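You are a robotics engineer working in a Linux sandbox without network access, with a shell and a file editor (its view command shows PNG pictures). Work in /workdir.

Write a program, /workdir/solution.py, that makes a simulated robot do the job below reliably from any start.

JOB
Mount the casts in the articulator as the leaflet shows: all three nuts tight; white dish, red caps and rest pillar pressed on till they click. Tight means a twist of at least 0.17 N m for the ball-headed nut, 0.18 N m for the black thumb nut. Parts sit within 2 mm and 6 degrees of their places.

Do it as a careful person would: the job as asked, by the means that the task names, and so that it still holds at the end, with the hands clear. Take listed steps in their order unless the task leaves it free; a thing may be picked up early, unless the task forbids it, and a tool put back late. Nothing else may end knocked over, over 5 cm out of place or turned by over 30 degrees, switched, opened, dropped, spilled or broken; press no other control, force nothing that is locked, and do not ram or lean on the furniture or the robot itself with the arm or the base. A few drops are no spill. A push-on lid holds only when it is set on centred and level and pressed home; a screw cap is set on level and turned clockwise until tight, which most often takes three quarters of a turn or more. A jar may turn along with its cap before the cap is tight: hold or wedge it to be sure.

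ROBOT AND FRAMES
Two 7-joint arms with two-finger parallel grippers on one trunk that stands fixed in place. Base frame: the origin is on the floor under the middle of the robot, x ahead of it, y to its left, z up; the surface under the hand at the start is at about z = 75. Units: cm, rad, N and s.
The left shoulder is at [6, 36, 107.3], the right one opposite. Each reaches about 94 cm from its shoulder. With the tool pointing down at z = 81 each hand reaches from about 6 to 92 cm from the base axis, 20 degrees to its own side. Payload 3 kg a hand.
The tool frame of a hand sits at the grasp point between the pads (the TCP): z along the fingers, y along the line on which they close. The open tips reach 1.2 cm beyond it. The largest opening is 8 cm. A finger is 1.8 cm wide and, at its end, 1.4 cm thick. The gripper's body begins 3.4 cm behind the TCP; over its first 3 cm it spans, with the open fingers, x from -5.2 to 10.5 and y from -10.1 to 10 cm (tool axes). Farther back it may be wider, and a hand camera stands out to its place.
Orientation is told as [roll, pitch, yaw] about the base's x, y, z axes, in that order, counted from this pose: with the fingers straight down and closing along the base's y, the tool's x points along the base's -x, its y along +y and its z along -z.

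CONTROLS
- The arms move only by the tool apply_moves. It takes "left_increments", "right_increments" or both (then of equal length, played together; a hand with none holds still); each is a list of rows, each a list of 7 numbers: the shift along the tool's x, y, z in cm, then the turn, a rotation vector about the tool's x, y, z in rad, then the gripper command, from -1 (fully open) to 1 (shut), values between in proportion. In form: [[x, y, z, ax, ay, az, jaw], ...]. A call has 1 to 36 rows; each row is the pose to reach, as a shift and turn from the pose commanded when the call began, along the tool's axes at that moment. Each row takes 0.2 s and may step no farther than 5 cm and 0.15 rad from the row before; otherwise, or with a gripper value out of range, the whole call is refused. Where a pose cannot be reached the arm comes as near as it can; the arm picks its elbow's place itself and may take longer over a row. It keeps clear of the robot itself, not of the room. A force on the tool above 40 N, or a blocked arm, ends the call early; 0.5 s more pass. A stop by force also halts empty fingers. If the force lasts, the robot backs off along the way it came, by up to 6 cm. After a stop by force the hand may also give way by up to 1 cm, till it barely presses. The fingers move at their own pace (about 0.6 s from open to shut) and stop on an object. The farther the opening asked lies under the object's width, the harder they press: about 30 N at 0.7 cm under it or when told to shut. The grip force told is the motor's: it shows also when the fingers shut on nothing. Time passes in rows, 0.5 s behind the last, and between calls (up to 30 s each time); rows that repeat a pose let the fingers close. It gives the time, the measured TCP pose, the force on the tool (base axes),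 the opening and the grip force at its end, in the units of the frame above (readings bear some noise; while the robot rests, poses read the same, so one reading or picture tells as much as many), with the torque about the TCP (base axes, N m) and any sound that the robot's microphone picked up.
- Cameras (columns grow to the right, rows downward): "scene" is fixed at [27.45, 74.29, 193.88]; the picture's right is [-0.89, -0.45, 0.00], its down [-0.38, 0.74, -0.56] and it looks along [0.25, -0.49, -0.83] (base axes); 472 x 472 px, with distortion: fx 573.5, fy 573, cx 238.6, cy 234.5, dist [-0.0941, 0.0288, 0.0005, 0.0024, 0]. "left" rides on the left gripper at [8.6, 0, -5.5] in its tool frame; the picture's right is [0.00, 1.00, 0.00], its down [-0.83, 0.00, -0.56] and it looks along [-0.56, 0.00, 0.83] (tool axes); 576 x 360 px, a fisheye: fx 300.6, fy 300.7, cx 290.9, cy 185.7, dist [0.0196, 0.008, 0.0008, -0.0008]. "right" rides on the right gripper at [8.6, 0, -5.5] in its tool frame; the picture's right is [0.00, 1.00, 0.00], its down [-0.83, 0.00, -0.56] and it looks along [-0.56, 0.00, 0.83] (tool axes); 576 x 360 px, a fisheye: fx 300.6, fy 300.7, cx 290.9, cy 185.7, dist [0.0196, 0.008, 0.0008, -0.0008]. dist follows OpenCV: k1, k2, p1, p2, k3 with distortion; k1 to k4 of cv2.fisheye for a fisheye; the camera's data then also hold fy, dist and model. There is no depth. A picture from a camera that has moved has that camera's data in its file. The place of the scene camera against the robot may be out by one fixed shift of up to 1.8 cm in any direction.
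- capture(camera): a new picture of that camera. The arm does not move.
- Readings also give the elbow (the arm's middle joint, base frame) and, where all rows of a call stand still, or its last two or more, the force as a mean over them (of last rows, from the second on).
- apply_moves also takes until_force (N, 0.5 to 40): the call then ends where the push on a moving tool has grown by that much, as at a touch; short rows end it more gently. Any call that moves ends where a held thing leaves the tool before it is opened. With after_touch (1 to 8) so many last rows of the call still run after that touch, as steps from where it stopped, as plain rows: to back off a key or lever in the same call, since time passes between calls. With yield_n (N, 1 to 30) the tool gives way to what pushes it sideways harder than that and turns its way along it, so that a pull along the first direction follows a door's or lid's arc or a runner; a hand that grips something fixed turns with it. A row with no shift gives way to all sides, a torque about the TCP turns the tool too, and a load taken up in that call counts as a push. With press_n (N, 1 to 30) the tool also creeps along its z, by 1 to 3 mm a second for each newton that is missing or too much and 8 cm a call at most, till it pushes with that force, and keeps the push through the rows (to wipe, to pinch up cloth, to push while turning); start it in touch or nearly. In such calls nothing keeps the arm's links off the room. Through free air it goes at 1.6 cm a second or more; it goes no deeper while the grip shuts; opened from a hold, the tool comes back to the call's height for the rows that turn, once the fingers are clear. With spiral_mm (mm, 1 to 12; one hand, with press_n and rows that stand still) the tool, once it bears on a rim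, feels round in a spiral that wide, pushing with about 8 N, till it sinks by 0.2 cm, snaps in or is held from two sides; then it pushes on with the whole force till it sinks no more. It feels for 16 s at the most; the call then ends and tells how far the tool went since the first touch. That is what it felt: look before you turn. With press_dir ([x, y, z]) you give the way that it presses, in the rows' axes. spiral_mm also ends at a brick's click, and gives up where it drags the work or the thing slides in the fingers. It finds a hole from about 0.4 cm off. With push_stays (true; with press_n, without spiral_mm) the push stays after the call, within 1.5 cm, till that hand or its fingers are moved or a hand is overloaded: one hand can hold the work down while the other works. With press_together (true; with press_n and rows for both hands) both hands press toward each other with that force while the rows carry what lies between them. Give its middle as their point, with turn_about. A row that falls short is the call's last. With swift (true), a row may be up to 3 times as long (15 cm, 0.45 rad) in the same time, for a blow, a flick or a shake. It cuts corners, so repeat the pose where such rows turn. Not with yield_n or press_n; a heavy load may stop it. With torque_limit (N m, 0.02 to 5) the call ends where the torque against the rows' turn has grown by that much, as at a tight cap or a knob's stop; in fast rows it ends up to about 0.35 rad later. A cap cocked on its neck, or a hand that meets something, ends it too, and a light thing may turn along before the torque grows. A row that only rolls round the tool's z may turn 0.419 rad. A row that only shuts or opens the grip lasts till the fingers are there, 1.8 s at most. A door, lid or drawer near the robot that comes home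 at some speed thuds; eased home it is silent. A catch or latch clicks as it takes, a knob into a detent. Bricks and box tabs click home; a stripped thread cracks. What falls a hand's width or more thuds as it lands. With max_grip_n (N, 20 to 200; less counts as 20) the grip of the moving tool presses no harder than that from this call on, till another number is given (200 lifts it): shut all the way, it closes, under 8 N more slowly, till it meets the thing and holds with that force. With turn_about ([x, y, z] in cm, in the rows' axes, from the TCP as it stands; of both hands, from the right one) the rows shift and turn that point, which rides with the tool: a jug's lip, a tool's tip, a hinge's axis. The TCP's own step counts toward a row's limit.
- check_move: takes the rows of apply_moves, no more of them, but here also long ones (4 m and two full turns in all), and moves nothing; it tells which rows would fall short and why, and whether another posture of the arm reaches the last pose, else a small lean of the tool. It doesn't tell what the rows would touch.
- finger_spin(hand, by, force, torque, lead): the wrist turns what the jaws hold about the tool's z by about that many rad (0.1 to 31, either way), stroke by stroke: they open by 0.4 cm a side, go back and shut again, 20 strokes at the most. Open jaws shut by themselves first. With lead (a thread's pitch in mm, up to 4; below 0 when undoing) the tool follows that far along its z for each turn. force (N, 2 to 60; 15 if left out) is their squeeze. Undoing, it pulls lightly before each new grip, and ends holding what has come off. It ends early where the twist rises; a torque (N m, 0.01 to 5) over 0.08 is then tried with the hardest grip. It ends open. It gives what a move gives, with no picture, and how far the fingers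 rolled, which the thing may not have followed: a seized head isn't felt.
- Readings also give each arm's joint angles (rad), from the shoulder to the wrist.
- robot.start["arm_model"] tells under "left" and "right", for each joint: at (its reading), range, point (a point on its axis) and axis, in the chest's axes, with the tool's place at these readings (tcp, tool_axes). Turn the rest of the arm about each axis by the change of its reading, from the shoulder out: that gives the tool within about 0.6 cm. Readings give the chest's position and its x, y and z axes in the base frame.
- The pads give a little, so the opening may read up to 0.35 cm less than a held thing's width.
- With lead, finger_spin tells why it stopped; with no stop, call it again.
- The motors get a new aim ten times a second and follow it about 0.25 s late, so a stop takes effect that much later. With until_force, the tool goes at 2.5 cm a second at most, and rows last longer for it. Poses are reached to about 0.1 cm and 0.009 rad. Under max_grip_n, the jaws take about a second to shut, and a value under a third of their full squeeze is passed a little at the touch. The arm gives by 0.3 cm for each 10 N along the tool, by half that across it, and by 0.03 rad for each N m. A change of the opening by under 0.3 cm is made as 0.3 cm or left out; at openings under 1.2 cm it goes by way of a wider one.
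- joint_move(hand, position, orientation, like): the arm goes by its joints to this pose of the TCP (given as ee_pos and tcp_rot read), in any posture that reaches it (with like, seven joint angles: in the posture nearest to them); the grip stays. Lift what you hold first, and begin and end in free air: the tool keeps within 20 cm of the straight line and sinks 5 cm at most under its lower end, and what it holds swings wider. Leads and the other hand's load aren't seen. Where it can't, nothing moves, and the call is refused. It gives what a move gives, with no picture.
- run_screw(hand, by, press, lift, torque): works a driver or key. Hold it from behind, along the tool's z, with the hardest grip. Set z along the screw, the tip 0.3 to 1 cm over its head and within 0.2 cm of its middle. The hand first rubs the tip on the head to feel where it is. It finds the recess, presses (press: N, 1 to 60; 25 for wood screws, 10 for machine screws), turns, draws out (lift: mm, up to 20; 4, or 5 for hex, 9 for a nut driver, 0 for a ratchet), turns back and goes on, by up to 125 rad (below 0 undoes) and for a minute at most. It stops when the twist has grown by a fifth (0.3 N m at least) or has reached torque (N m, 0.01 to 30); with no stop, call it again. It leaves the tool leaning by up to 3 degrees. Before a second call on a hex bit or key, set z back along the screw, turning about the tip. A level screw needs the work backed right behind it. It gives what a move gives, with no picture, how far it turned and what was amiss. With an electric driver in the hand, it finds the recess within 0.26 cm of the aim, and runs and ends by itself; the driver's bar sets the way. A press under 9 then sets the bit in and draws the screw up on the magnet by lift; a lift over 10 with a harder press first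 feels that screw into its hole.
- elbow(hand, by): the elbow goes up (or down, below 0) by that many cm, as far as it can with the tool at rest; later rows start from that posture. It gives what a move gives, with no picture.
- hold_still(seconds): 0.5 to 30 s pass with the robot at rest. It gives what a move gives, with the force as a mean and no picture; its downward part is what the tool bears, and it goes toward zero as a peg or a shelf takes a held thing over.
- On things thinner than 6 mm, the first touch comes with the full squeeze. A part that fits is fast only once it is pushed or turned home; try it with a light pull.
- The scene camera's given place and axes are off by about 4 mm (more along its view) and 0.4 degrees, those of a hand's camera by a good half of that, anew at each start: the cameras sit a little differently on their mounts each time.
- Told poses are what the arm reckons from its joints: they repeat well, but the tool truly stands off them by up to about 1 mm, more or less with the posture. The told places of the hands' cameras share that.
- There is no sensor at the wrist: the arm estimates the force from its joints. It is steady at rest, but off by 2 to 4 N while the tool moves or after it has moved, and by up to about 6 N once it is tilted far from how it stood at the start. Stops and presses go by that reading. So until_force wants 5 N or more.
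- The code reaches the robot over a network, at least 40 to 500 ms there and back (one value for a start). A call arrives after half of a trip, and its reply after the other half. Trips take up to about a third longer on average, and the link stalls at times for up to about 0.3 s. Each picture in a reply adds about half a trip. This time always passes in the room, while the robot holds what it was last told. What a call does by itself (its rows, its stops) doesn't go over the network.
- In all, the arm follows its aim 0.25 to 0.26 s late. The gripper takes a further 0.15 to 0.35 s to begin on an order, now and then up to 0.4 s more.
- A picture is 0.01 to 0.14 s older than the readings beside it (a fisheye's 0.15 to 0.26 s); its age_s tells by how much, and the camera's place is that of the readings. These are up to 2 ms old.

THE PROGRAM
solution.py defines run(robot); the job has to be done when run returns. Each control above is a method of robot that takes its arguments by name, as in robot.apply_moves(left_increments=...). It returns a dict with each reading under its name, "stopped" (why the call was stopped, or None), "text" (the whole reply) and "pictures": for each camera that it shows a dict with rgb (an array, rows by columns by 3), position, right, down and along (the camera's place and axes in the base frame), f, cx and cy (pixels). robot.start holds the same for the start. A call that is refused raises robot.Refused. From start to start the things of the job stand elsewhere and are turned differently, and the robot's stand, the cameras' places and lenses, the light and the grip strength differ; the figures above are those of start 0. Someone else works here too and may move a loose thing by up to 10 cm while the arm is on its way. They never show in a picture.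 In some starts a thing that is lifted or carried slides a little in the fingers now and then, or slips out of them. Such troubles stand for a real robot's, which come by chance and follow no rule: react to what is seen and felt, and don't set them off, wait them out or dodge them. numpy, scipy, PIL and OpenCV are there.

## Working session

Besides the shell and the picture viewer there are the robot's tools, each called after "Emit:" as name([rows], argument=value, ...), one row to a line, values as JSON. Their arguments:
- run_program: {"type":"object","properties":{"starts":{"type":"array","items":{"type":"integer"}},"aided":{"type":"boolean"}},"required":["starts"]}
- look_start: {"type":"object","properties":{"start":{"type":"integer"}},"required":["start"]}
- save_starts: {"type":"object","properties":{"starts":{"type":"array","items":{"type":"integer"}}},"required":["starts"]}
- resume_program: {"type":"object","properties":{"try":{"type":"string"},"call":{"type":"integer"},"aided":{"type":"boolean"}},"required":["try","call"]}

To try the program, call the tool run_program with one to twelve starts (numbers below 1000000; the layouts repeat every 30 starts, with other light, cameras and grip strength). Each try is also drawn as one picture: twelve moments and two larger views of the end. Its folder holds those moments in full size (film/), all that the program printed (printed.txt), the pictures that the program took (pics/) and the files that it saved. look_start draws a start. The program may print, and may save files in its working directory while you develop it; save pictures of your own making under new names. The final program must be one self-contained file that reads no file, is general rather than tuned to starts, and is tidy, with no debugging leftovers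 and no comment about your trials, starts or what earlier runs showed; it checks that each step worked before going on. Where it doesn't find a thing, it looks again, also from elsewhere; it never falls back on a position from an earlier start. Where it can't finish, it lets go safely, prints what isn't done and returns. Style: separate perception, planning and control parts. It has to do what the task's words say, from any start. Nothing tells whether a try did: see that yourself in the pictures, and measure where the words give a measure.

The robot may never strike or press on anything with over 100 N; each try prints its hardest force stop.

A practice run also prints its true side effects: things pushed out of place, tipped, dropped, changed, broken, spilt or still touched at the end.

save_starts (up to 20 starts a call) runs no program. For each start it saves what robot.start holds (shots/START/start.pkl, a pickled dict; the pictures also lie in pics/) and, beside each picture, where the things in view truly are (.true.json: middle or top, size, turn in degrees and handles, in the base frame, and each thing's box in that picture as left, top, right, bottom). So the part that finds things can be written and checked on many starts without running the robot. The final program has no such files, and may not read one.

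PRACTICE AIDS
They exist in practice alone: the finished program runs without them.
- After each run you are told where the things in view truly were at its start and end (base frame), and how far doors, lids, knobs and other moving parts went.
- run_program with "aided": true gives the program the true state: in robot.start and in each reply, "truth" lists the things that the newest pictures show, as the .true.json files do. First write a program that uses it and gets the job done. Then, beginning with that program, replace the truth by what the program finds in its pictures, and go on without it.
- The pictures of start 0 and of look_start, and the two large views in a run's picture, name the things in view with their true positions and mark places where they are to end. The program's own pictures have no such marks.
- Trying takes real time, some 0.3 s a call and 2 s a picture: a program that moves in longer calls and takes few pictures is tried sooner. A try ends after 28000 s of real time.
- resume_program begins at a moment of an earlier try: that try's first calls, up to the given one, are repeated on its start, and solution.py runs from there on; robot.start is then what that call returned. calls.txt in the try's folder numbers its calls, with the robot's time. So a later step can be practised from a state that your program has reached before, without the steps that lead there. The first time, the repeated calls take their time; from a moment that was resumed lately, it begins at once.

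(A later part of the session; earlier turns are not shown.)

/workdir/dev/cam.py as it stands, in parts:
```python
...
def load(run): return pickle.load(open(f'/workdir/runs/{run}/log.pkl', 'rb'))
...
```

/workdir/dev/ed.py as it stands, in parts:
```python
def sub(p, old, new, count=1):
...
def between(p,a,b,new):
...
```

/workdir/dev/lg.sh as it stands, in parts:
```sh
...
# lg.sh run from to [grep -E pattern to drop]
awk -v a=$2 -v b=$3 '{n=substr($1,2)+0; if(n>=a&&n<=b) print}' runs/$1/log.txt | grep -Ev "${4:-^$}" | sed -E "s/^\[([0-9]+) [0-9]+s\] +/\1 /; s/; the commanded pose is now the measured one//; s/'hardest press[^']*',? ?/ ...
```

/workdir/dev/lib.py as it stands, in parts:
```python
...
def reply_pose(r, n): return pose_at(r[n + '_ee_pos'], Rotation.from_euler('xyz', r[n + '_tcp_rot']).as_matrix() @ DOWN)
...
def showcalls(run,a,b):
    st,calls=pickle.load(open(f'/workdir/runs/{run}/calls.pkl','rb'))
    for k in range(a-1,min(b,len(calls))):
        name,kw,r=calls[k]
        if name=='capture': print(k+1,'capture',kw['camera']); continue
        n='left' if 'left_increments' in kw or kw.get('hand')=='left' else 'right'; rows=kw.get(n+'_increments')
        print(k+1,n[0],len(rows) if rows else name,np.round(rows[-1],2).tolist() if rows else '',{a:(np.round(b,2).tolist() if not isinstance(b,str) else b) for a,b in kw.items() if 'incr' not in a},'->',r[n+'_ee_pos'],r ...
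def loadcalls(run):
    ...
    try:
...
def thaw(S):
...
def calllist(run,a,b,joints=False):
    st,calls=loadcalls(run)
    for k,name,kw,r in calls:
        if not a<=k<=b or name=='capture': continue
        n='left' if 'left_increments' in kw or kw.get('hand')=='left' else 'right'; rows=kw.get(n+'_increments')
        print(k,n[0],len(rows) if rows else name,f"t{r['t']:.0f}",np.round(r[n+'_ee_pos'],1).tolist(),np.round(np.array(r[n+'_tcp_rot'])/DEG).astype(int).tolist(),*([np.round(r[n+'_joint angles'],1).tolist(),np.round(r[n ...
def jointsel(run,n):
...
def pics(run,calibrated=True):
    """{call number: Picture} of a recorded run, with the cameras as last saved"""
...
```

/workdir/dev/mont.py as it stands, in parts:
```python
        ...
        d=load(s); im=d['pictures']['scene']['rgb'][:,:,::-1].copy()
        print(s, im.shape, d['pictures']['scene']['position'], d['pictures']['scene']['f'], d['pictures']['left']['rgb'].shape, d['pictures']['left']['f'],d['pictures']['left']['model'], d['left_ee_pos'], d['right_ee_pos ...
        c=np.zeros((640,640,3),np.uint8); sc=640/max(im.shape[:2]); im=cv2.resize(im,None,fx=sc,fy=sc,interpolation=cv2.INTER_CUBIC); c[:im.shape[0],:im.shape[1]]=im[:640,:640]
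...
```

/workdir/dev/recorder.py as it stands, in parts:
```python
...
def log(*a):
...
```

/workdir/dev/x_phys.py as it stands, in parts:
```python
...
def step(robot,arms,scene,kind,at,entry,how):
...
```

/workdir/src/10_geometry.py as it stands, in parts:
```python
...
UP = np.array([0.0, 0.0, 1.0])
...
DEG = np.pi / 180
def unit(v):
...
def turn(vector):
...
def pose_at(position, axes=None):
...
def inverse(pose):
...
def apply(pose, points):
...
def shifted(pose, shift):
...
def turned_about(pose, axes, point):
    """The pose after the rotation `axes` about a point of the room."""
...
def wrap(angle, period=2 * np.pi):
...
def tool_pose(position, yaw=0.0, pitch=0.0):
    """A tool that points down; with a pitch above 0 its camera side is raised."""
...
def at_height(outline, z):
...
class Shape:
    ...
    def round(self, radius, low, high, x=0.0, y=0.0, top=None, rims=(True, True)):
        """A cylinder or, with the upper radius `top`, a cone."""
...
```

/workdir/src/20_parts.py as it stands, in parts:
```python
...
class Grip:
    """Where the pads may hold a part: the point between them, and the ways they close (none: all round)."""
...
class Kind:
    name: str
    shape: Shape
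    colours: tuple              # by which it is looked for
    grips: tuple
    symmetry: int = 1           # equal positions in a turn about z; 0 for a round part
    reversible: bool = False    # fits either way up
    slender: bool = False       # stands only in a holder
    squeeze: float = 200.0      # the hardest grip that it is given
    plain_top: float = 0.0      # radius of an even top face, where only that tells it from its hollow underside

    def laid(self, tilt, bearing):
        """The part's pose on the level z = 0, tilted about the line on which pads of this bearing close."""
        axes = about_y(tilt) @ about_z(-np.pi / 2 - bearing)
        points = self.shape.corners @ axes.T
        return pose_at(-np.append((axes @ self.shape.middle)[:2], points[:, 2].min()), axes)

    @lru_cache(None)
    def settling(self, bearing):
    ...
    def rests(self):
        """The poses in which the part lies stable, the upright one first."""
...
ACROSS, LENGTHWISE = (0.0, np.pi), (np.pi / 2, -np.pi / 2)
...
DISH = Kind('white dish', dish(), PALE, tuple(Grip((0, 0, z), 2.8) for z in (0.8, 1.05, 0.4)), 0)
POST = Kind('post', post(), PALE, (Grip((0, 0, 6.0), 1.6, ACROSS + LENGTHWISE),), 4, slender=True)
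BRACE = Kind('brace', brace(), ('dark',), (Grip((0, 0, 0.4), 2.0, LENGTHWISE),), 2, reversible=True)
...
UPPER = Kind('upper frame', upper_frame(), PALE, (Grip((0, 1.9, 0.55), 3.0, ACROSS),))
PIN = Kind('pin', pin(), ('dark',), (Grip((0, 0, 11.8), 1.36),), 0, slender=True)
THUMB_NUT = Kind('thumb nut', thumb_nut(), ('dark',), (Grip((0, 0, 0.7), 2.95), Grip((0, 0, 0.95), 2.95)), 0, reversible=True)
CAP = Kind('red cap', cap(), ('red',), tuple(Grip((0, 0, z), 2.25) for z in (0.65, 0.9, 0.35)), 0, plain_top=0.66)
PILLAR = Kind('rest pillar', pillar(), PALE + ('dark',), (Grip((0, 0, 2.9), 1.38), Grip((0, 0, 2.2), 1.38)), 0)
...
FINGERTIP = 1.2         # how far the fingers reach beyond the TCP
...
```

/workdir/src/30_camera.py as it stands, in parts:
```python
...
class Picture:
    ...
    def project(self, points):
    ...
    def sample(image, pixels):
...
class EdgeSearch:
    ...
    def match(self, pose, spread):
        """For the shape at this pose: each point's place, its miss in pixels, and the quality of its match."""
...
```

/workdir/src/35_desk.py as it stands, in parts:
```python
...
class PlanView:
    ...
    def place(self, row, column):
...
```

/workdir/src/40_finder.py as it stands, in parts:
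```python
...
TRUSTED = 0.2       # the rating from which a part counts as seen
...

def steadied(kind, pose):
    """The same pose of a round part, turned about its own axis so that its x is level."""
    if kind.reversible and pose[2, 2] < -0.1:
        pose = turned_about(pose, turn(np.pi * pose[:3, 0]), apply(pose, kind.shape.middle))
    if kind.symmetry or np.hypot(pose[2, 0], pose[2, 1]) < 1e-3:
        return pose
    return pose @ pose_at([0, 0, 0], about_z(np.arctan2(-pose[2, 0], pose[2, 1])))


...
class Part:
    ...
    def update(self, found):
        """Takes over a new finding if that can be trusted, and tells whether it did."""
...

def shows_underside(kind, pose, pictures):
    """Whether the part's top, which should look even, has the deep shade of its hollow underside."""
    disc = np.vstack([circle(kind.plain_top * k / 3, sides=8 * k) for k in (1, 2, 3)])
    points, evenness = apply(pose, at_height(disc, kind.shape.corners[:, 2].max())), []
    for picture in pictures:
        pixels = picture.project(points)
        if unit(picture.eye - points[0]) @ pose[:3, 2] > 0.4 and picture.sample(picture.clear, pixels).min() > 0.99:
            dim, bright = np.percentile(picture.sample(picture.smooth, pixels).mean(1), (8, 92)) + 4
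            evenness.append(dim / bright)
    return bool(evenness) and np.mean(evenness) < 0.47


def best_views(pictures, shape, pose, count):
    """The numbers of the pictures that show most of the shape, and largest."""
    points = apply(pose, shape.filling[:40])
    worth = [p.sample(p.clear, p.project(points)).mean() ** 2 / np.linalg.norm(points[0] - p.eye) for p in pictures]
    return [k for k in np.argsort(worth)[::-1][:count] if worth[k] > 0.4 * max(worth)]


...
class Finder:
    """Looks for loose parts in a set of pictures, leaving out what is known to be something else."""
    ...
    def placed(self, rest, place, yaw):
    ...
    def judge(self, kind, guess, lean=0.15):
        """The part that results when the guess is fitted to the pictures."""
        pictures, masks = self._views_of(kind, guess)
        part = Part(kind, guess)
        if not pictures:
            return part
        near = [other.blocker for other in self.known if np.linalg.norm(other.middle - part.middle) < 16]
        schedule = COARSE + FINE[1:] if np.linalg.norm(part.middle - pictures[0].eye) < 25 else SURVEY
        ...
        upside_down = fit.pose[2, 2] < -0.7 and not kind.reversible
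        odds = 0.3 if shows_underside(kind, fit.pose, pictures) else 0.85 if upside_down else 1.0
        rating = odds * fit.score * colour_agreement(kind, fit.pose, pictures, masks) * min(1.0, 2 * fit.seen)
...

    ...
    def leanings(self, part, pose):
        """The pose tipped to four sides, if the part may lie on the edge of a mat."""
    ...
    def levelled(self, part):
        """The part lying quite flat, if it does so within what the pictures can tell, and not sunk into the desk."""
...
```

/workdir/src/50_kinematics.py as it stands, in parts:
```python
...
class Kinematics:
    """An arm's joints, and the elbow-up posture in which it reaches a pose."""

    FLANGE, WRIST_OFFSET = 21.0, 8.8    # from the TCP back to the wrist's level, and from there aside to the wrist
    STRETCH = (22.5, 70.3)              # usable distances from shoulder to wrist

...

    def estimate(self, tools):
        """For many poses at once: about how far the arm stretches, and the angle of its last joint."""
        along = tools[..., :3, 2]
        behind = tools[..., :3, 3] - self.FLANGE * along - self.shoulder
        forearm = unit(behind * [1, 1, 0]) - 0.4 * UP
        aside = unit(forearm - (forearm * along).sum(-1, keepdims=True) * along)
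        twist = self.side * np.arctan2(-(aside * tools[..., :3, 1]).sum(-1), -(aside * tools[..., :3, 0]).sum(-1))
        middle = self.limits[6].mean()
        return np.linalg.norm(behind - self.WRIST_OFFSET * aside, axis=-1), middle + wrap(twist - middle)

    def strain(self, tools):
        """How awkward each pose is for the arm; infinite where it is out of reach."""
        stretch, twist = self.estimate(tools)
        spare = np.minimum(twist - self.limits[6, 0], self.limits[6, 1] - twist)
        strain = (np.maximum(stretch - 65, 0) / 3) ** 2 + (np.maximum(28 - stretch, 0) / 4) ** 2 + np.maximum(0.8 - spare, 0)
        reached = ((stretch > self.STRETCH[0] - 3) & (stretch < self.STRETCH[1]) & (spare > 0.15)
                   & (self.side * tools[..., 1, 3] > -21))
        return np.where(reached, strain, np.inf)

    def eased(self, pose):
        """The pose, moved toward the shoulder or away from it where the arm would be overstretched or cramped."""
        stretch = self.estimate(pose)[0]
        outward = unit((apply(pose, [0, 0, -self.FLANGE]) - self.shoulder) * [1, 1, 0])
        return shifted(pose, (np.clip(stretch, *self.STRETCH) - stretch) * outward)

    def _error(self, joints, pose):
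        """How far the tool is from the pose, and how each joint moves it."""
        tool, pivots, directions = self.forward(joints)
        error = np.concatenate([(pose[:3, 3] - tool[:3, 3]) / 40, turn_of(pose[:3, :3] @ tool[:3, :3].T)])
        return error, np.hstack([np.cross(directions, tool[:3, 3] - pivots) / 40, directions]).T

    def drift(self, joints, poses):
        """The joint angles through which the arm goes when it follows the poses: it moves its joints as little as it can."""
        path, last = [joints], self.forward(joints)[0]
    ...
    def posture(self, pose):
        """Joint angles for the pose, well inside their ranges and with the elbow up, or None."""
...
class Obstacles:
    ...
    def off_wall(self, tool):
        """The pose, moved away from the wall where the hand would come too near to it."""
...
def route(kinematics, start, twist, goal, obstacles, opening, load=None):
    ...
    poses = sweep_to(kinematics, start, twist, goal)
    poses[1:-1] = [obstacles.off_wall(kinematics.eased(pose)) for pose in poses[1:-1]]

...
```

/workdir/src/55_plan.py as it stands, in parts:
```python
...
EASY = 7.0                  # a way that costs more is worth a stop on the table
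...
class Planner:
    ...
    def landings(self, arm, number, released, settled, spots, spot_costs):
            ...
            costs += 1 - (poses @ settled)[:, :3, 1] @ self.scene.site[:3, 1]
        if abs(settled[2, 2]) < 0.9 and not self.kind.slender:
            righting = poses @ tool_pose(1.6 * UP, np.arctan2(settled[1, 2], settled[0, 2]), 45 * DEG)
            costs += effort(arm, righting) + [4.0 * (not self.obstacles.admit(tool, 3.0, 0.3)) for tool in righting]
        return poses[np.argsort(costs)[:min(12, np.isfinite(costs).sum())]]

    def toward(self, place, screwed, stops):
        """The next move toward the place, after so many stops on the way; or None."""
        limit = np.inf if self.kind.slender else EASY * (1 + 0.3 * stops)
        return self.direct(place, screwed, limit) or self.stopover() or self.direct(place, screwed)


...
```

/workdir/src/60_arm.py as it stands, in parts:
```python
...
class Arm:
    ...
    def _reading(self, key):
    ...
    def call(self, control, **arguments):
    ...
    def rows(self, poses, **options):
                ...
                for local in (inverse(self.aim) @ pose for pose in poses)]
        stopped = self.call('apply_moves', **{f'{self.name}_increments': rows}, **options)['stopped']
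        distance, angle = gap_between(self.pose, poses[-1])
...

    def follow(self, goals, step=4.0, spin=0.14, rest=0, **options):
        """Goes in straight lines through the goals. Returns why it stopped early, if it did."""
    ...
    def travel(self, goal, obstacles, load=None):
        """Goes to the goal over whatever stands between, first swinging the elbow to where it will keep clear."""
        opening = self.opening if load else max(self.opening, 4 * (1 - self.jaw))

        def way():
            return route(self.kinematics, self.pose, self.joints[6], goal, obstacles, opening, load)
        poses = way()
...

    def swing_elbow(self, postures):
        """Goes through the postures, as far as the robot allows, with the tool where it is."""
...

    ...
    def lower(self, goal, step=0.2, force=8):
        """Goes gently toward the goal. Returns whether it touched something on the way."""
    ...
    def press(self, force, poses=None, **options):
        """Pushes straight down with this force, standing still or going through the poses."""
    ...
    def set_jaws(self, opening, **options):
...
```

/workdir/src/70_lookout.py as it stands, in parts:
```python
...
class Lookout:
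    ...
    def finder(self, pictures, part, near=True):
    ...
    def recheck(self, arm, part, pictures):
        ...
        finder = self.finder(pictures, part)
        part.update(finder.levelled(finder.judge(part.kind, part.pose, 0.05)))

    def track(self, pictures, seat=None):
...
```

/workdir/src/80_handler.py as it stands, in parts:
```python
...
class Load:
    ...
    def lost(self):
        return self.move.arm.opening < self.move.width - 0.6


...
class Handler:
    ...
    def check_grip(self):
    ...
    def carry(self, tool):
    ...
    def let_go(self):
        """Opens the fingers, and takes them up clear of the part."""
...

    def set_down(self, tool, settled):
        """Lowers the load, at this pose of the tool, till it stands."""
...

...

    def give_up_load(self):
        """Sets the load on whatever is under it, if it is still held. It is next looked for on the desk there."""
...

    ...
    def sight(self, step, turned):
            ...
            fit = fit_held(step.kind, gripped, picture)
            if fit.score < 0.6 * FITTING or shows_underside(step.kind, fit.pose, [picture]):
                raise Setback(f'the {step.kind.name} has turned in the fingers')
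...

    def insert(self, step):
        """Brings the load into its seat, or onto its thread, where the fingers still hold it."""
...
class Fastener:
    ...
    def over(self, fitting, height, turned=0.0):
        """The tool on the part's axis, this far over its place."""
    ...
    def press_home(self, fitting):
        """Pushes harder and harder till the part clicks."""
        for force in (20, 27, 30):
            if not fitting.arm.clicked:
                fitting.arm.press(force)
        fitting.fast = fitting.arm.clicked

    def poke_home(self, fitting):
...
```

View /workdir/view/a.png

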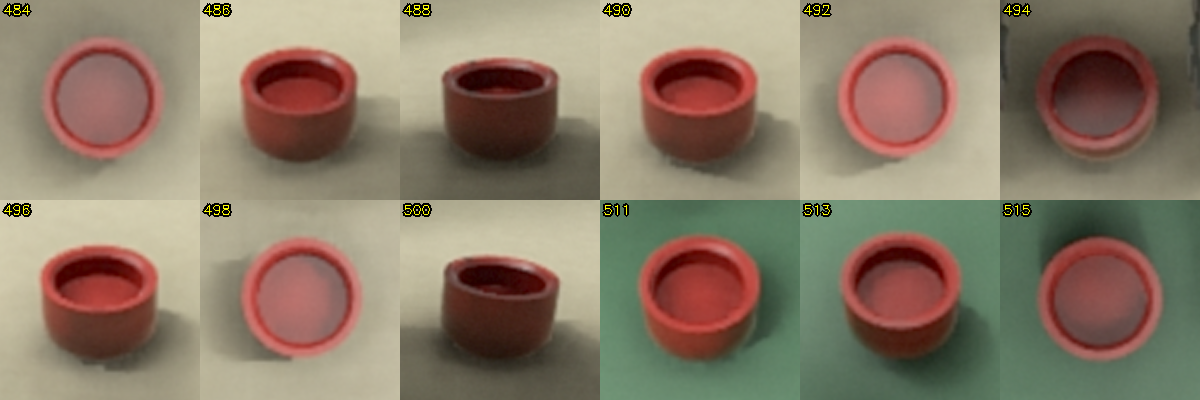

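```bash
cd /workdir/dev; sed -n 140,160p lib.py; cat > p11.py <<'E'
from lib import *
import re
def wall_ratio(pose,pic):
    eye=apply(inverse(pose),pic.eye); slant=np.arctan2(np.hypot(*eye[:2]),-eye[2])
    ang=np.arctan2(-eye[1],-eye[0])+np.linspace(-0.8,0.8,9); out=np.stack([np.cos(ang),np.sin(ang)],1)
    def red(r,z): return np.median(pic.sample(pic.smooth,pic.project(apply(pose,at_height(r*out,z))))[:,0])+4
    ok=pic.sample(pic.clear,pic.project(apply(pose,at_height(out,0)))).min()
    return round(slant/DEG), round(float(min(red(.88,z) for z in(.15,.25,.35))/red(1.0,0)),2), round(float(ok),1)
rows=[]
for run in sorted(glob.glob('/workdir/runs/01[2678]*')):
    run=run.split('/')[-1]
    try: P=pics(run); sc=thaw(pickle.load(open(sorted(glob.glob(f'/workdir/runs/{run}/state*.pkl'))[0],'rb')))
    except Exception as e: continue
    for l in open(f'/workdir/runs/{run}/log.txt'):
        m=re.match(r'\[(\d+) \d+s\] +find red cap [\d.]+s ([\d.]+) \[(\S+) (\S+) (\S+) y(\S+) t(\S+)\] mid (\[.*?\])',l)
        if not m or 60<float(m[7])<120: continue
        k=int(m[1]); mid=np.array(eval(m[8])); ks=[j for j in P if k-3<=j<=k+2]
        ps_=[P[j] for j in ks if j<=k]
        if not ps_ or np.linalg.norm(ps_[-1].eye-mid)>20: continue
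        f=Finder(ps_,sc.desk,[],mid); up,dn=(f.placed(CAP.rests[i],mid,0) for i in(0,-1))
        a=max((f.judge(CAP,g) for g in [up]+f.leanings(Part(CAP,up),up)),key=lambda p:p.rating); b=max((f.judge(CAP,g) for g in [dn]+f.leanings(Part(CAP,dn),dn)),key=lambda p:p.rating)
        print(run,k,'t',m[7],f'up {a.rating:.2f} dn {b.rating:.2f}',[wall_ratio(b.pose,P[j]) for j in ks])
E
python3 p11.py
```

```text
        m=re.match(r'\[(\d+) \d+s\] +recheck ([\d.]+) (\[.*?\]) \[(\S+) (\S+) (\S+) y(\S+) t(\S+)\]',l) or re.match(r'\[(\d+) \d+s\] !! SETBACK.*has moved',l)
        if m:
            k=int(m[1]); g=[float(v) for v in (m.groups()[3:] if m.lastindex>1 else last.groups()[3:8])]
            if g[4]<4: out.append((kind,pose_at(g[:3],about_z(g[3]*DEG)),[P[j] for j in sorted(P) if j<=k][-3:]))
    return out
012_start22 434 t 0.0 up 0.63 dn 0.38 [(32, 1.04, 1.0), (32, 0.99, 1.0), (43, 0.98, 1.0)]
012_start22 458 t 0.0 up 0.63 dn 0.38 [(31, 1.03, 1.0), (27, 1.02, 1.0), (42, 1.0, 1.0)]
017_start1 454 t 0.0 up 0.64 dn 0.40 [(26, 1.14, 1.0), (17, 1.1, 1.0), (30, 1.05, 1.0)]
017_start1 477 t 0.0 up 0.58 dn 0.36 [(33, 0.98, 1.0), (19, 1.26, 1.0), (37, 1.11, 1.0)]
017_start22 426 t 0.0 up 0.60 dn 0.36 [(30, 1.02, 1.0), (35, 1.02, 1.0), (47, 0.89, 1.0)]
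017_start22 449 t 0.0 up 0.59 dn 0.37 [(32, 1.02, 1.0), (27, 1.02, 1.0), (48, 0.99, 1.0)]
017_start24 428 t 0.0 up 0.68 dn 0.46 [(19, 1.05, 1.0), (24, 1.1, 1.0), (44, 0.93, 1.0)]
017_start24 451 t 0.1 up 0.69 dn 0.41 [(38, 1.01, 1.0), (44, 1.0, 1.0), (55, 0.97, 1.0)]
017_start24 482 t 6.6 up 0.00 dn 0.00 [(27, 0.95, 1.0), (20, 0.97, 1.0), (33, 0.93, 1.0)]
017_start24 482 t 6.6 up 0.00 dn 0.00 [(27, 0.95, 1.0), (20, 0.97, 1.0), (33, 0.93, 1.0)]
017_start24 516 t 0.0 up 0.66 dn 0.38 [(39, 1.01, 1.0), (44, 0.99, 1.0), (54, 1.0, 1.0)]
017_start35 419 t 180.0 up 0.13 dn 0.41 [(50, 0.28, 1.0), (35, 0.27, 1.0), (46, 0.33, 1.0)]
017_start35 434 t 7.1 up 0.15 dn 0.41 [(35, 0.27, 1.0), (36, 0.31, 1.0), (45, 0.31, 1.0)]
018_start42 451 t 0.0 up 0.61 dn 0.39 [(33, 1.0, 1.0), (28, 1.01, 1.0), (41, 0.99, 1.0)]
018_start42 476 t 0.0 up 0.61 dn 0.40 [(43, 1.0, 1.0), (28, 1.01, 1.0), (39, 0.98, 1.0)]
018_start60 486 t 12.1 up 0.46 dn 0.45 [(5, 0.91, 1.0), (53, 0.29, 1.0), (68, 0.17, 1.0)]
018_start60 492 t 5.5 up 0.48 dn 0.46 [(54, 0.26, 1.0), (5, 0.66, 1.0), (20, 0.39, 1.0)]
018_start60 498 t 12.7 up 0.47 dn 0.45 [(54, 0.29, 1.0), (5, 0.69, 1.0), (68, 0.16, 1.0)]
018_start60 513 t 179.9 up 0.13 dn 0.40 [(33, 0.45, 1.0), (37, 0.35, 1.0), (2, 0.7, 1.0)]
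018_start60 548 t 0.0 up 0.71 dn 0.43 [(42, 1.04, 1.0), (38, 1.01, 1.0), (49, 0.99, 1.0)]
018_start60 575 t 27.8 up 0.61 dn 0.46 [(6, 1.04, 1.0)]
018_start60 597 t 0.0 up 0.59 dn 0.34 [(42, 1.0, 1.0), (42, 0.98, 1.0), (54, 0.98, 1.0)]
018_start60 611 t 0.0 up 0.68 dn 0.40 [(44, 1.04, 1.0), (32, 1.04, 1.0), (40, 1.07, 1.0)]
018_start60 615 t 0.0 up 0.59 dn 0.37 [(42, 1.06, 1.0), (41, 1.0, 1.0), (48, 0.95, 1.0)]
018_start65 433 t 180.0 up 0.14 dn 0.43 [(44, 0.29, 1.0), (34, 0.4, 1.0), (45, 0.3, 1.0)]
018_start65 448 t 180.0 up 0.11 dn 0.32 [(36, 0.28, 1.0), (33, 0.22, 1.0), (71, 0.26, 1.0)]
018_start65 480 t 180.0 up 0.12 dn 0.38 [(33, 0.26, 1.0), (34, 0.34, 1.0), (72, 0.21, 1.0)]
018_start65 516 t 0.1 up 0.69 dn 0.41 [(39, 1.02, 1.0), (43, 0.97, 1.0), (52, 0.99, 1.0)]
018_start65 539 t 0.0 up 0.62 dn 0.36 [(40, 0.99, 1.0), (39, 1.09, 1.0), (48, 0.91, 1.0)]
```

```bash
cd /workdir; for r in 017_start1 017_start22 017_start24 018_start42 018_start60 018_start65; do echo $r; awk '/== 16/{f=1} f' runs/$r/log.txt | grep -E ' press |HEARD|picked' | sed -E "s/'hardest press[^']*',? ?//; s/'stops so far[^']*',? ?//" | cut -c1-150 | tail -5; done; cat src/30_camera.py | sed -n 1,140p
```

```text
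017_start1
[541 2190s]   picked 1.38 33.6 hold-plan [0.03, -0.0, -0.01] [0.2, -0.2, 0.3]
[556 2235s]   picked 1.38 34.1 hold-plan [-0.02, -0.01, 0.02] [0.2, -0.0, -0.1]
[564 2270s]   press 20 [] None [0.03 5.93 11.90 y-75.1 t0.6] 90.08 [1.5, 0.2, 19.4] [-0.15, 0.06, 0.11] []
[565 2281s]   HEARD snap
[565 2281s]   press 28 [] None [0.08 6.12 11.75 y-75.1 t0.9] 89.93 [4.7, -0.2, 27.4] [-0.28, 0.11, 0.19] ['heard: snap']
017_start22
[494 2205s]   picked 1.39 43.3 hold-plan [0.01, 0.01, -0.03] [0.2, -0.0, -0.4]
[509 2252s]   picked 1.35 42.8 hold-plan [-0.02, -0.0, 0.07] [0.0, 0.2, -0.3]
[517 2286s]   press 20 [] None [-0.05 5.91 11.89 y-0.1 t0.6] 90.13 [4.0, -4.0, 19.4] [-0.03, 0.2, 0.42] []
[518 2296s]   HEARD snap
[518 2296s]   press 28 [] None [-0.04 6.13 11.69 y-0.2 t0.9] 89.93 [5.0, -7.0, 28.2] [-0.09, 0.18, 0.4] ['heard: snap']
017_start24
[561 2769s]   picked 1.38 31.6 hold-plan [-0.05, 0.02, -0.04] [-0.5, 0.1, 0.1]
[576 2816s]   picked 1.39 31.6 hold-plan [-0.07, 0.01, 0.02] [-0.2, -0.2, 0.2]
[584 2857s]   press 20 [] None [0.02 5.95 11.83 y-165.2 t0.6] 90.01 [0.3, -2.6, 19.6] [-0.12, -0.11, 0.16] []
[585 2869s]   HEARD snap
[585 2869s]   press 28 [] None [0.02 6.11 11.71 y-165.3 t0.8] 89.89 [3.5, -3.6, 27.6] [-0.11, -0.06, 0.16] ['heard: snap']
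018_start42
[506 2452s]   picked 1.36 42.1 hold-plan [-0.0, 0.0, -0.02] [-0.2, 0.4, -0.1]
[521 2493s]   picked 1.36 42.0 hold-plan [0.01, 0.01, -0.03] [-0.1, -0.0, -0.2]
[529 2532s]   press 20 [] None [0.05 5.92 11.87 y150.0 t0.7] 89.96 [1.9, -1.4, 19.1] [0.0, 0.03, 0.12] []
[530 2543s]   HEARD snap
[530 2543s]   press 27 [] None [0.01 6.12 11.76 y149.8 t1.0] 89.85 [2.9, -0.2, 26.6] [-0.07, 0.01, 0.09] ['heard: snap', ]
018_start60
[689 3036s]   picked 1.38 38.1 hold-plan [-0.04, 0.01, -0.03] [-0.1, -0.2, -0.1]
[697 3075s]   press 20 [] None [-0.02 5.82 11.99 y-179.9 t0.5] 90.08 [2.3, -3.3, 20.5] [-0.05, 0.03, 0.24] []
[698 3087s]   press 27 [] None [-0.02 5.97 11.90 y-179.6 t0.7] 89.99 [4.3, -4.4, 27.4] [-0.06, -0.03, 0.27] []
[699 3099s]   HEARD snap
[699 3099s]   press 30 [] None [0.01 6.04 11.80 y-179.8 t0.8] 89.89 [4.8, -3.9, 30.0] [-0.14, -0.03, 0.21] ['heard: snap', ]
018_start65
[599 2716s]   picked 1.38 25.2 hold-plan [0.04, 0.01, 0.04] [-0.1, 0.3, -0.3]
[607 2748s]   press 20 [] None [-0.08 5.92 11.80 y0.1 t0.8] 89.95 [3.2, -0.6, 18.9] [-0.21, 0.21, 0.24] []
[608 2758s]   press 27 [] None [-0.12 5.98 11.75 y0.0 t0.9] 89.90 [4.0, -2.1, 26.9] [-0.32, 0.27, 0.2] []
[609 2768s]   HEARD snap
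[609 2768s]   press 30 [] None [-0.14 6.10 11.67 y0.0 t1.1] 89.82 [4.3, -2.9, 30.7] [-0.27, 0.3, 0.25] ['heard: snap']


# =============================================================================
# Perception: pictures, and the fit of a shape's edges to them
# =============================================================================

# Mean and spread of each material's tone (log red/green, log blue/green, log brightness), counted from the table's.
# A second line gives its tone in the hand's shade.
TONES = (
    ('table', (0.0, 0.0, -0.05), (0.03, 0.04, 0.3)),
    ('mat', (-0.41, -0.09, -0.5), (0.06, 0.05, 0.3)),
    ('dark', (-0.065, 0.17, -0.9), (0.04, 0.045, 0.4)),
    ('dark', (-0.09, 0.04, -1.75), (0.06, 0.07, 0.35)),
    ('metal', (-0.075, 0.16, -0.15), (0.04, 0.04, 0.35)),
    ('white', (-0.06, 0.135, 0.27), (0.03, 0.04, 0.17)),
    ('teal', (-0.28, 0.16, -0.25), (0.07, 0.05, 0.3)),
    ('blue', (-0.47, 0.63, -0.25), (0.13, 0.13, 0.35)),
    ('yellow', (0.015, -0.17, 0.05), (0.035, 0.05, 0.25)),
    ('yellow', (0.03, -0.27, -0.65), (0.035, 0.05, 0.3)),
    ('brass', (0.12, -0.55, -0.45), (0.07, 0.17, 0.45)),
    ('orange', (0.43, -0.35, -0.12), (0.1, 0.19, 0.3)),
    ('orange', (0.55, -0.62, -0.75), (0.08, 0.18, 0.35)),
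    ('red', (0.85, 0.11, -0.45), (0.25, 0.08, 0.35)),
    ('red', (1.0, -0.04, -1.25), (0.22, 0.12, 0.45)),
)


def tone_of(rgb):
    red, green, blue = np.moveaxis(np.log(rgb + 4), -1, 0)
    return np.stack([red - green, blue - green, np.log(rgb.mean(-1) + 4)], -1)


@dataclass
class Camera:
    """What has been learnt about a hand's camera."""
    mount_error: np.ndarray = field(default_factory=lambda: np.eye(4))
    table_tone: np.ndarray = field(default_factory=lambda: np.array([0.08, -0.19, 5.1]))


class Picture:
    """A picture of a hand's fisheye camera, with the tool's pose and opening at that moment."""

    def __init__(self, data, tool, opening, camera):
        self.rgb = np.asarray(data['rgb'], np.float32)
        self.focal, self.centre = np.array([data['f'], data['fy']]), np.array([data['cx'], data['cy']])
        self.distortion = np.asarray(data['dist'], float)
        axes = Rotation.from_matrix(np.stack([data['right'], data['down'], data['along']], 1)).as_matrix()
        self.told, self.tool, self.opening, self.camera = pose_at(data['position'], axes), tool, opening, camera

    @property
    def pose(self):
        return self.told @ self.camera.mount_error

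    @property
    def eye(self):
        return self.pose[:3, 3]

    def _stretch(self, angle):
        k, a = self.distortion, angle * angle
        return 1 + a * (k[0] + a * (k[1] + a * (k[2] + a * k[3])))

    def project(self, points):
        local = apply(inverse(self.pose), points)
        radius = np.hypot(local[..., 0], local[..., 1]) + 1e-12
        angle = np.arctan2(radius, local[..., 2])
        return local[..., :2] * (angle * self._stretch(angle) / radius)[..., None] * self.focal + self.centre

    def outline(self, body):
        """The polygon, in pixels, that a convex body fills; None where it reaches behind the camera."""
        if apply(inverse(self.pose), body)[:, 2].min() <= 0:
            return None
        if len(body) <= 8:
            body = np.vstack([body + share * (np.roll(body, k, 0) - body) for share in (0, 0.25, 0.5) for k in (1, 4)])
        return cv2.convexHull(np.round(self.project(body)).astype(np.int32))

    def without(self, mask, bodies, pose):
        """The mask with the bodies, at this pose, taken out."""
        mask = mask.copy()
        for polygon in (self.outline(apply(pose, body)) for body in bodies):
            if polygon is not None:
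                cv2.polylines(cv2.fillConvexPoly(mask, polygon, 0), [polygon], True, 0, 2)
        return mask

    def masked(self, shape, pose):
        """The same picture with a shape taken out of what it shows."""
        picture = copy.copy(self)
        picture.clear = self.without(self.clear, shape.bodies, pose)
        return picture

    @cached_property
    def clear(self):
        """1 where the picture shows the room, 0 on the hand itself and on the border."""
        mask = np.zeros(self.rgb.shape[:2], np.float32)
        mask[3:-PALM_ROWS, 3:-3] = 1
        return self.without(mask, finger_bodies(self.opening), self.tool)

    @cached_property
    def materials(self):
        """For each material, how likely each pixel shows it; and where the brightness has an edge."""
        tone = tone_of(self.smooth) - self.camera.table_tone.astype(np.float32)
        odds = {}
        for name, mean, spread in TONES:
            unlikeness = (((tone - np.float32(mean)) / np.float32(spread)) ** 2).sum(2)
            odds[name] = odds.get(name, 0) + (1 + unlikeness / 8) ** -5.5 / float(np.prod(spread))
        total = sum(odds.values()) + 4
        slope = np.hypot(*np.gradient(cv2.GaussianBlur(tone[..., 2], (0, 0), 1.0)))
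        odds['mirror'] = 0.65 * (odds['table'] + odds['mat'])
        return {'edge': slope > 0.02, **{name: (value / total).astype(np.float16) for name, value in odds.items()}}

    def share(self, colours, window=np.s_[:]):
        return sum(self.materials[name][window].astype(np.float32) for name in colours)

    @cached_property
    def smooth(self):
        return cv2.GaussianBlur(self.rgb, (0, 0), 0.6)

    @staticmethod
    def sample(image, pixels):
        pixels = np.asarray(pixels, np.float32)
        grid = pixels.reshape(len(pixels), -1, 2)
        values = cv2.remap(image, grid[..., 0], grid[..., 1], cv2.INTER_LINEAR, borderMode=cv2.BORDER_REPLICATE)
        return values.reshape(pixels.shape[:-1] + image.shape[2:])


class EdgeSearch:
    """The visible edge points of a shape in a picture, and the contrast along the normal of each."""

    STEP = 0.5

    def __init__(self, shape, pose, picture, reach, blockers=(), limit=400, everywhere=False):
        self.picture = picture
        self.clear = np.ones_like(picture.clear) if everywhere else picture.clear
        eye = apply(inverse(pose), picture.eye)
        points, tangents = shape.edges_from(eye)
        index = np.arange(len(points))[::len(points) // (2 * limit) + 1]
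        index = index[~shape.solids.hide(points[index], eye)]
        self.possible = len(index)
        if len(index):
            index = index[picture.sample(self.clear, picture.project(apply(pose, points[index]))) > 0.99]
        for other, other_pose in blockers:
```

```bash
cd /workdir; cp -r src /tmp/src_018; cat > /tmp/e1.py <<'E'
import sys; sys.path.insert(0,'/workdir/dev')
from ed import *
P='src/20_parts.py'
sub(P,"    plain_top: float = 0.0      # radius of an even top face, where only that tells it from its hollow underside\n",
      "    hollow: float = 0.0         # radius of a hollow in its underside, where only that tells which way up it lies\n")
sub(P,"plain_top=0.66","hollow=0.88")
sub(P,"(Grip((0, 0, 6.0), 1.6, ACROSS + LENGTHWISE),), 4, slender=True)","tuple(Grip((0, 0, z), 1.6, ACROSS + LENGTHWISE) for z in (6.0, 4.3, 2.4)), 4, slender=True)")
sub(P,"(Grip((0, 0, 11.8), 1.36),), 0, slender=True)","(Grip((0, 0, 11.8), 1.36), *(Grip((0, 0, z), 0.66) for z in (7.5, 4.0))), 0, slender=True)")
F='src/40_finder.py'
between(F,"def shows_underside","def best_views",'''def shows_hollow(kind, pose, pictures):
    """Whether the pictures show the shaded inner wall of the part's hollow, within its bright rim."""
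    shades = []
    for picture in pictures if kind.hollow else ():
        eye = apply(inverse(pose), picture.eye)
        bearings = np.arctan2(-eye[1], -eye[0]) + np.linspace(-0.8, 0.8, 9)
        far_side = np.stack([np.cos(bearings), np.sin(bearings)], 1)
        arcs = [at_height((kind.hollow + 0.12 * (z == 0)) * far_side, z) for z in (0.0, 0.15, 0.25, 0.35)]
        pixels = picture.project(apply(pose, arcs))
        if 0.25 < -unit(eye)[2] < 0.96 and picture.sample(picture.clear, pixels).min() > 0.99:
            rim, *wall = np.median(picture.sample(picture.smooth, pixels)[..., 0], 1) + 4
            shades.append(min(wall) / rim)
    return bool(shades) and np.mean(shades) < 0.62


''')
sub(F,"odds = 0.3 if shows_underside(kind, fit.pose, pictures) else 0.85 if upside_down else 1.0",
      "odds = 1.0 if not upside_down else 1.7 if shows_hollow(kind, fit.pose, pictures) else 0.85")
sub(F,'''    if kind.reversible and pose[2, 2] < -0.1:
        pose = turned_about(pose, turn(np.pi * pose[:3, 0]), apply(pose, kind.shape.middle))
    if kind.symmetry or np.hypot(pose[2, 0], pose[2, 1]) < 1e-3:''','''    if kind.reversible and pose[2, 2] < -0.1:
        pose = flipped(kind, pose)
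    if kind.symmetry or np.hypot(pose[2, 0], pose[2, 1]) < 0.02:''')
sub(F,'''def steadied(kind, pose):''','''def flipped(kind, pose):
    """The part upside down in the same place."""
    return turned_about(pose, turn(np.pi * pose[:3, 0]), apply(pose, kind.shape.middle))


def steadied(kind, pose):''')
L='src/70_lookout.py'
sub(L,"        part.update(finder.levelled(finder.judge(part.kind, part.pose, 0.05)))\n",
      "        closer = finder.levelled(finder.judge(part.kind, part.pose, 0.05))\n        if closer.rating > TRUSTED:\n            part.pose = closer.pose\n")
K='src/50_kinematics.py'
between(K,"    def estimate(self, tools):","    def _error(self",'''    def estimate(self, tools):
        """For many poses at once: about how far the arm stretches, how its last joint turns and how its wrist bends."""
        along = tools[..., :3, 2]
        behind = tools[..., :3, 3] - self.FLANGE * along - self.shoulder
        outward = unit(behind * [1, 1, 0])
        forearm = outward - 0.4 * UP
        aside = unit(forearm - (forearm * along).sum(-1, keepdims=True) * along)
        twist = self.side * np.arctan2(-(aside * tools[..., :3, 1]).sum(-1), -(aside * tools[..., :3, 0]).sum(-1))
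        middle, wrist = self.limits[6].mean(), behind - self.WRIST_OFFSET * aside
        stretch = np.linalg.norm(wrist, axis=-1)
        cosine = (self.FOREARM ** 2 + stretch ** 2 - self.UPPER_ARM ** 2) / (2 * self.FOREARM * stretch)
        dip = np.arccos(cosine.clip(-1, 1)) - np.arcsin(wrist[..., 2] / stretch) + self.FOREARM_KINK
        return stretch, middle + wrap(twist - middle), np.arctan2(-along[..., 2], (along * outward).sum(-1)) - dip

    def strain(self, tools):
        """How awkward each pose is for the arm; infinite where it is out of reach. A straight wrist may flip over."""
        stretch, twist, bend = self.estimate(tools)
        spare = np.minimum(twist - self.limits[6, 0], self.limits[6, 1] - twist)
        strain = ((np.maximum(stretch - 65, 0) / 3) ** 2 + (np.maximum(28 - stretch, 0) / 4) ** 2
                  + (np.maximum(0.25 - bend, 0) / 0.18) ** 2 + np.maximum(0.8 - spare, 0))
        reached = ((stretch > self.STRETCH[0] - 3) & (stretch < self.STRETCH[1]) & (spare > 0.15)
                   & (self.side * tools[..., 1, 3] > -21))
        return np.where(reached, strain, np.inf)

    def eased(self, pose, least_bend):
        """The pose, tipped where the wrist would be too straight, and shifted where the arm would be overstretched or cramped."""
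        outward = unit((apply(pose, [0, 0, -self.FLANGE]) - self.shoulder) * [1, 1, 0])
        tip = max(least_bend - self.estimate(pose)[2], 0) * np.cross(UP, outward)
        pose = turned_about(pose, turn(0.7 * tip), pose[:3, 3])
        stretch = self.estimate(pose)[0]
        return shifted(pose, (np.clip(stretch, *self.STRETCH) - stretch) * outward)

''')
sub(K,"    STRETCH = (22.5, 70.3) ","    UPPER_ARM, FOREARM = 32.7, 39.3\n    FOREARM_KINK = 0.21                 # between the line from elbow to wrist and the axis of the forearm's roll\n    STRETCH = (22.5, 70.3) ")
sub(K,"    poses[1:-1] = [obstacles.off_wall(kinematics.eased(pose)) for pose in poses[1:-1]]",
      "    least_bend = min(0.2, *kinematics.estimate(np.array([start, goal]))[2])\n    poses[1:-1] = [obstacles.off_wall(kinematics.eased(pose, least_bend)) for pose in poses[1:-1]]")
A='src/60_arm.py'
sub(A,'''    @property
    def joints(self):''','''    @property
    def grip_force(self):
        return self._reading('finger_force')

    @property
    def joints(self):''')
sub(A,'''        opening = self.opening if load else max(self.opening, 4 * (1 - self.jaw))
''','''        opening = self.opening if load else max(self.opening, 4 * (1 - self.jaw))
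        if not load and abs(self.joints[4]) > 2.1:
            self.unflip()
''')
sub(A,'''    def swing_elbow(self, postures):''','''    def unflip(self):
        """Takes a wrist that has flipped over back to its usual posture, high over the desk."""
        position, pitch = [55.0, 20.0 * self.side, 106.0], 0.25
        self.follow([pose_at(place, self.pose[:3, :3]) for place in ([*self.pose[:2, 3], position[2]], position)], rest=1)
        usual = self.kinematics.posture(tool_pose(position, 0, pitch))
        self.call('joint_move', hand=self.name, position=position, orientation=[0.0, pitch, 0.0], like=usual.tolist())

    def swing_elbow(self, postures):''')
N='src/55_plan.py'
sub(N,'''        if abs(settled[2, 2]) < 0.9 and not self.kind.slender:
            righting = poses @ tool_pose(1.6 * UP, np.arctan2(settled[1, 2], settled[0, 2]), 45 * DEG)
''','''        if abs(settled[2, 2]) < 0.9:
            x, y, _ = apply(settled, self.kind.grips[0].point)
            righting = poses @ tool_pose([x, y, 1.6], np.arctan2(settled[1, 2], settled[0, 2]), 45 * DEG)
''')
sub(N,"        limit = np.inf if self.kind.slender else EASY * (1 + 0.3 * stops)\n",
      "        limit = np.inf if self.part.in_holder else EASY * (1 + 0.3 * stops + 1.4 * self.kind.slender)\n")
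H='src/80_handler.py'
sub(H,"        return self.move.arm.opening < self.move.width - 0.6\n",
      "        arm = self.move.arm\n        return arm.opening < max(self.move.width - 0.6, 0.15) or arm.grip_force < 5\n")
between(H,"    def set_down(self, tool, settled):","    def give_up_load",'''    def set_down(self, tool, settled, sag=0.0):
        """Lowers the load, at this pose of the tool, till it stands. It may hang lower by the sag."""
        part, arm = self.load.part, self.load.move.arm
        self.carry(shifted(tool, UP * (sag + (3.8 if part.in_holder else 1.5))))
        arm.lower(shifted(tool, -0.8 * UP), step=0.3, force=7)
        self.let_go()
        part.pose = settled

    def put_back(self):
        """Takes the load back to where it lay. One that has slipped may have been caught again at its very end."""
        load, arm = self.load, self.load.move.arm
        settled, sag = load.origin @ load.hold, 0.0
        if load.lost:
            arm.set_jaws(0.0)
            load.move = replace(load.move, width=arm.opening)
            self.check_grip()
            sag = FINGERTIP - apply(load.hold, load.part.kind.shape.corners)[:, 2].min()
            load.hold = shifted(load.hold, sag * UP)
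        self.set_down(load.origin, settled, sag)

''')
sub(H,"shows_underside(step.kind, fit.pose, [picture])","shows_hollow(step.kind, flipped(step.kind, fit.pose), [picture])")
sub(H,'''        """Pushes harder and harder till the part clicks."""
        for force in (20, 27, 30):
            if not fitting.arm.clicked:
                fitting.arm.press(force)
        fitting.fast = fitting.arm.clicked
''','''        """Pushes harder and harder till the part clicks; the last push is the hardest that the arm allows."""
        arm = fitting.arm
        for force in (20, 27, 30):
            if not arm.clicked:
                arm.press(force)
        if not arm.clicked:
            arm.lower(shifted(arm.pose, -1.5 * UP), step=0.05, force=33)
        fitting.fast = arm.clicked
''')
E
python3 /tmp/e1.py; cd dev; python3 - <<'E'
from lib import *
E=[]
for run in ('018_start42','018_start60','018_start65','017_start1'):
    st,calls=loadcalls(run); K={n:Kinematics(st,n) for n in('left','right')}
    for k,name,kw,r in calls:
        if name=='apply_moves':
            n='left' if 'left_increments' in kw else 'right'; j=r[n+'_joint angles']; s,t,b=K[n].estimate(reply_pose(r,n)); E.append((b,j[5],j[4],s))
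E=np.array(E); m=np.abs(E[:,2])<0.3; print(m.mean(),np.percentile(E[m,0]-E[m,1],[1,10,50,90,99]).round(2))
for lo,hi in((-1,-.1),(-.1,.1),(.1,.25),(.25,.5),(.5,3)):
    m=(E[:,0]>lo)&(E[:,0]<hi); print(lo,hi,m.sum(),np.percentile(np.abs(E[m,2]),[50,90,100]).round(1) if m.any() else '')
st,calls=loadcalls('018_start60')
for k,name,kw,r in calls:
    if 696<=k<=701: print(k,name,r.get('right_force'),r.get('right_ee_pos'),[ (a,b) for a,b in kw.items() if 'incr' not in a])
E
```

```text
0.7329988851727982 [-0.02 -0.01  0.    0.01  0.01]
-1 -0.1 23 [1.6 2.8 2.9]
-0.1 0.1 33 [0.9 1.3 1.4]
0.1 0.25 109 [0.4 1.4 2.9]
0.25 0.5 327 [0.2 0.9 1.4]
0.5 3 1302 [0.1 0.4 1.2]
696 apply_moves [4.3, 0.5, 7.6] [67.79, 1.39, 90.3] [('until_force', 8)]
697 apply_moves [2.3, -3.3, 20.5] [67.93, 1.4, 90.08] [('press_n', 20), ('press_dir', [0.003999989333341867, 0.0029999715000700246, 0.9999875000500414])]
698 apply_moves [4.3, -4.4, 27.4] [68.07, 1.4, 89.99] [('press_n', 27), ('press_dir', [0.008999878500492074, 0.0019999176672676816, 0.9999575003550403])]
699 apply_moves [4.8, -3.9, 30.0] [68.14, 1.36, 89.89] [('press_n', 30), ('press_dir', [0.011999712002073592, -0.0029997795029180086, 0.9999235011913667])]
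700 apply_moves [0.7, 1.7, 2.9] [68.21, 1.39, 90.05] []
701 apply_moves [0.9, -0.8, 2.2] [67.79, 1.4, 93.24] []
```

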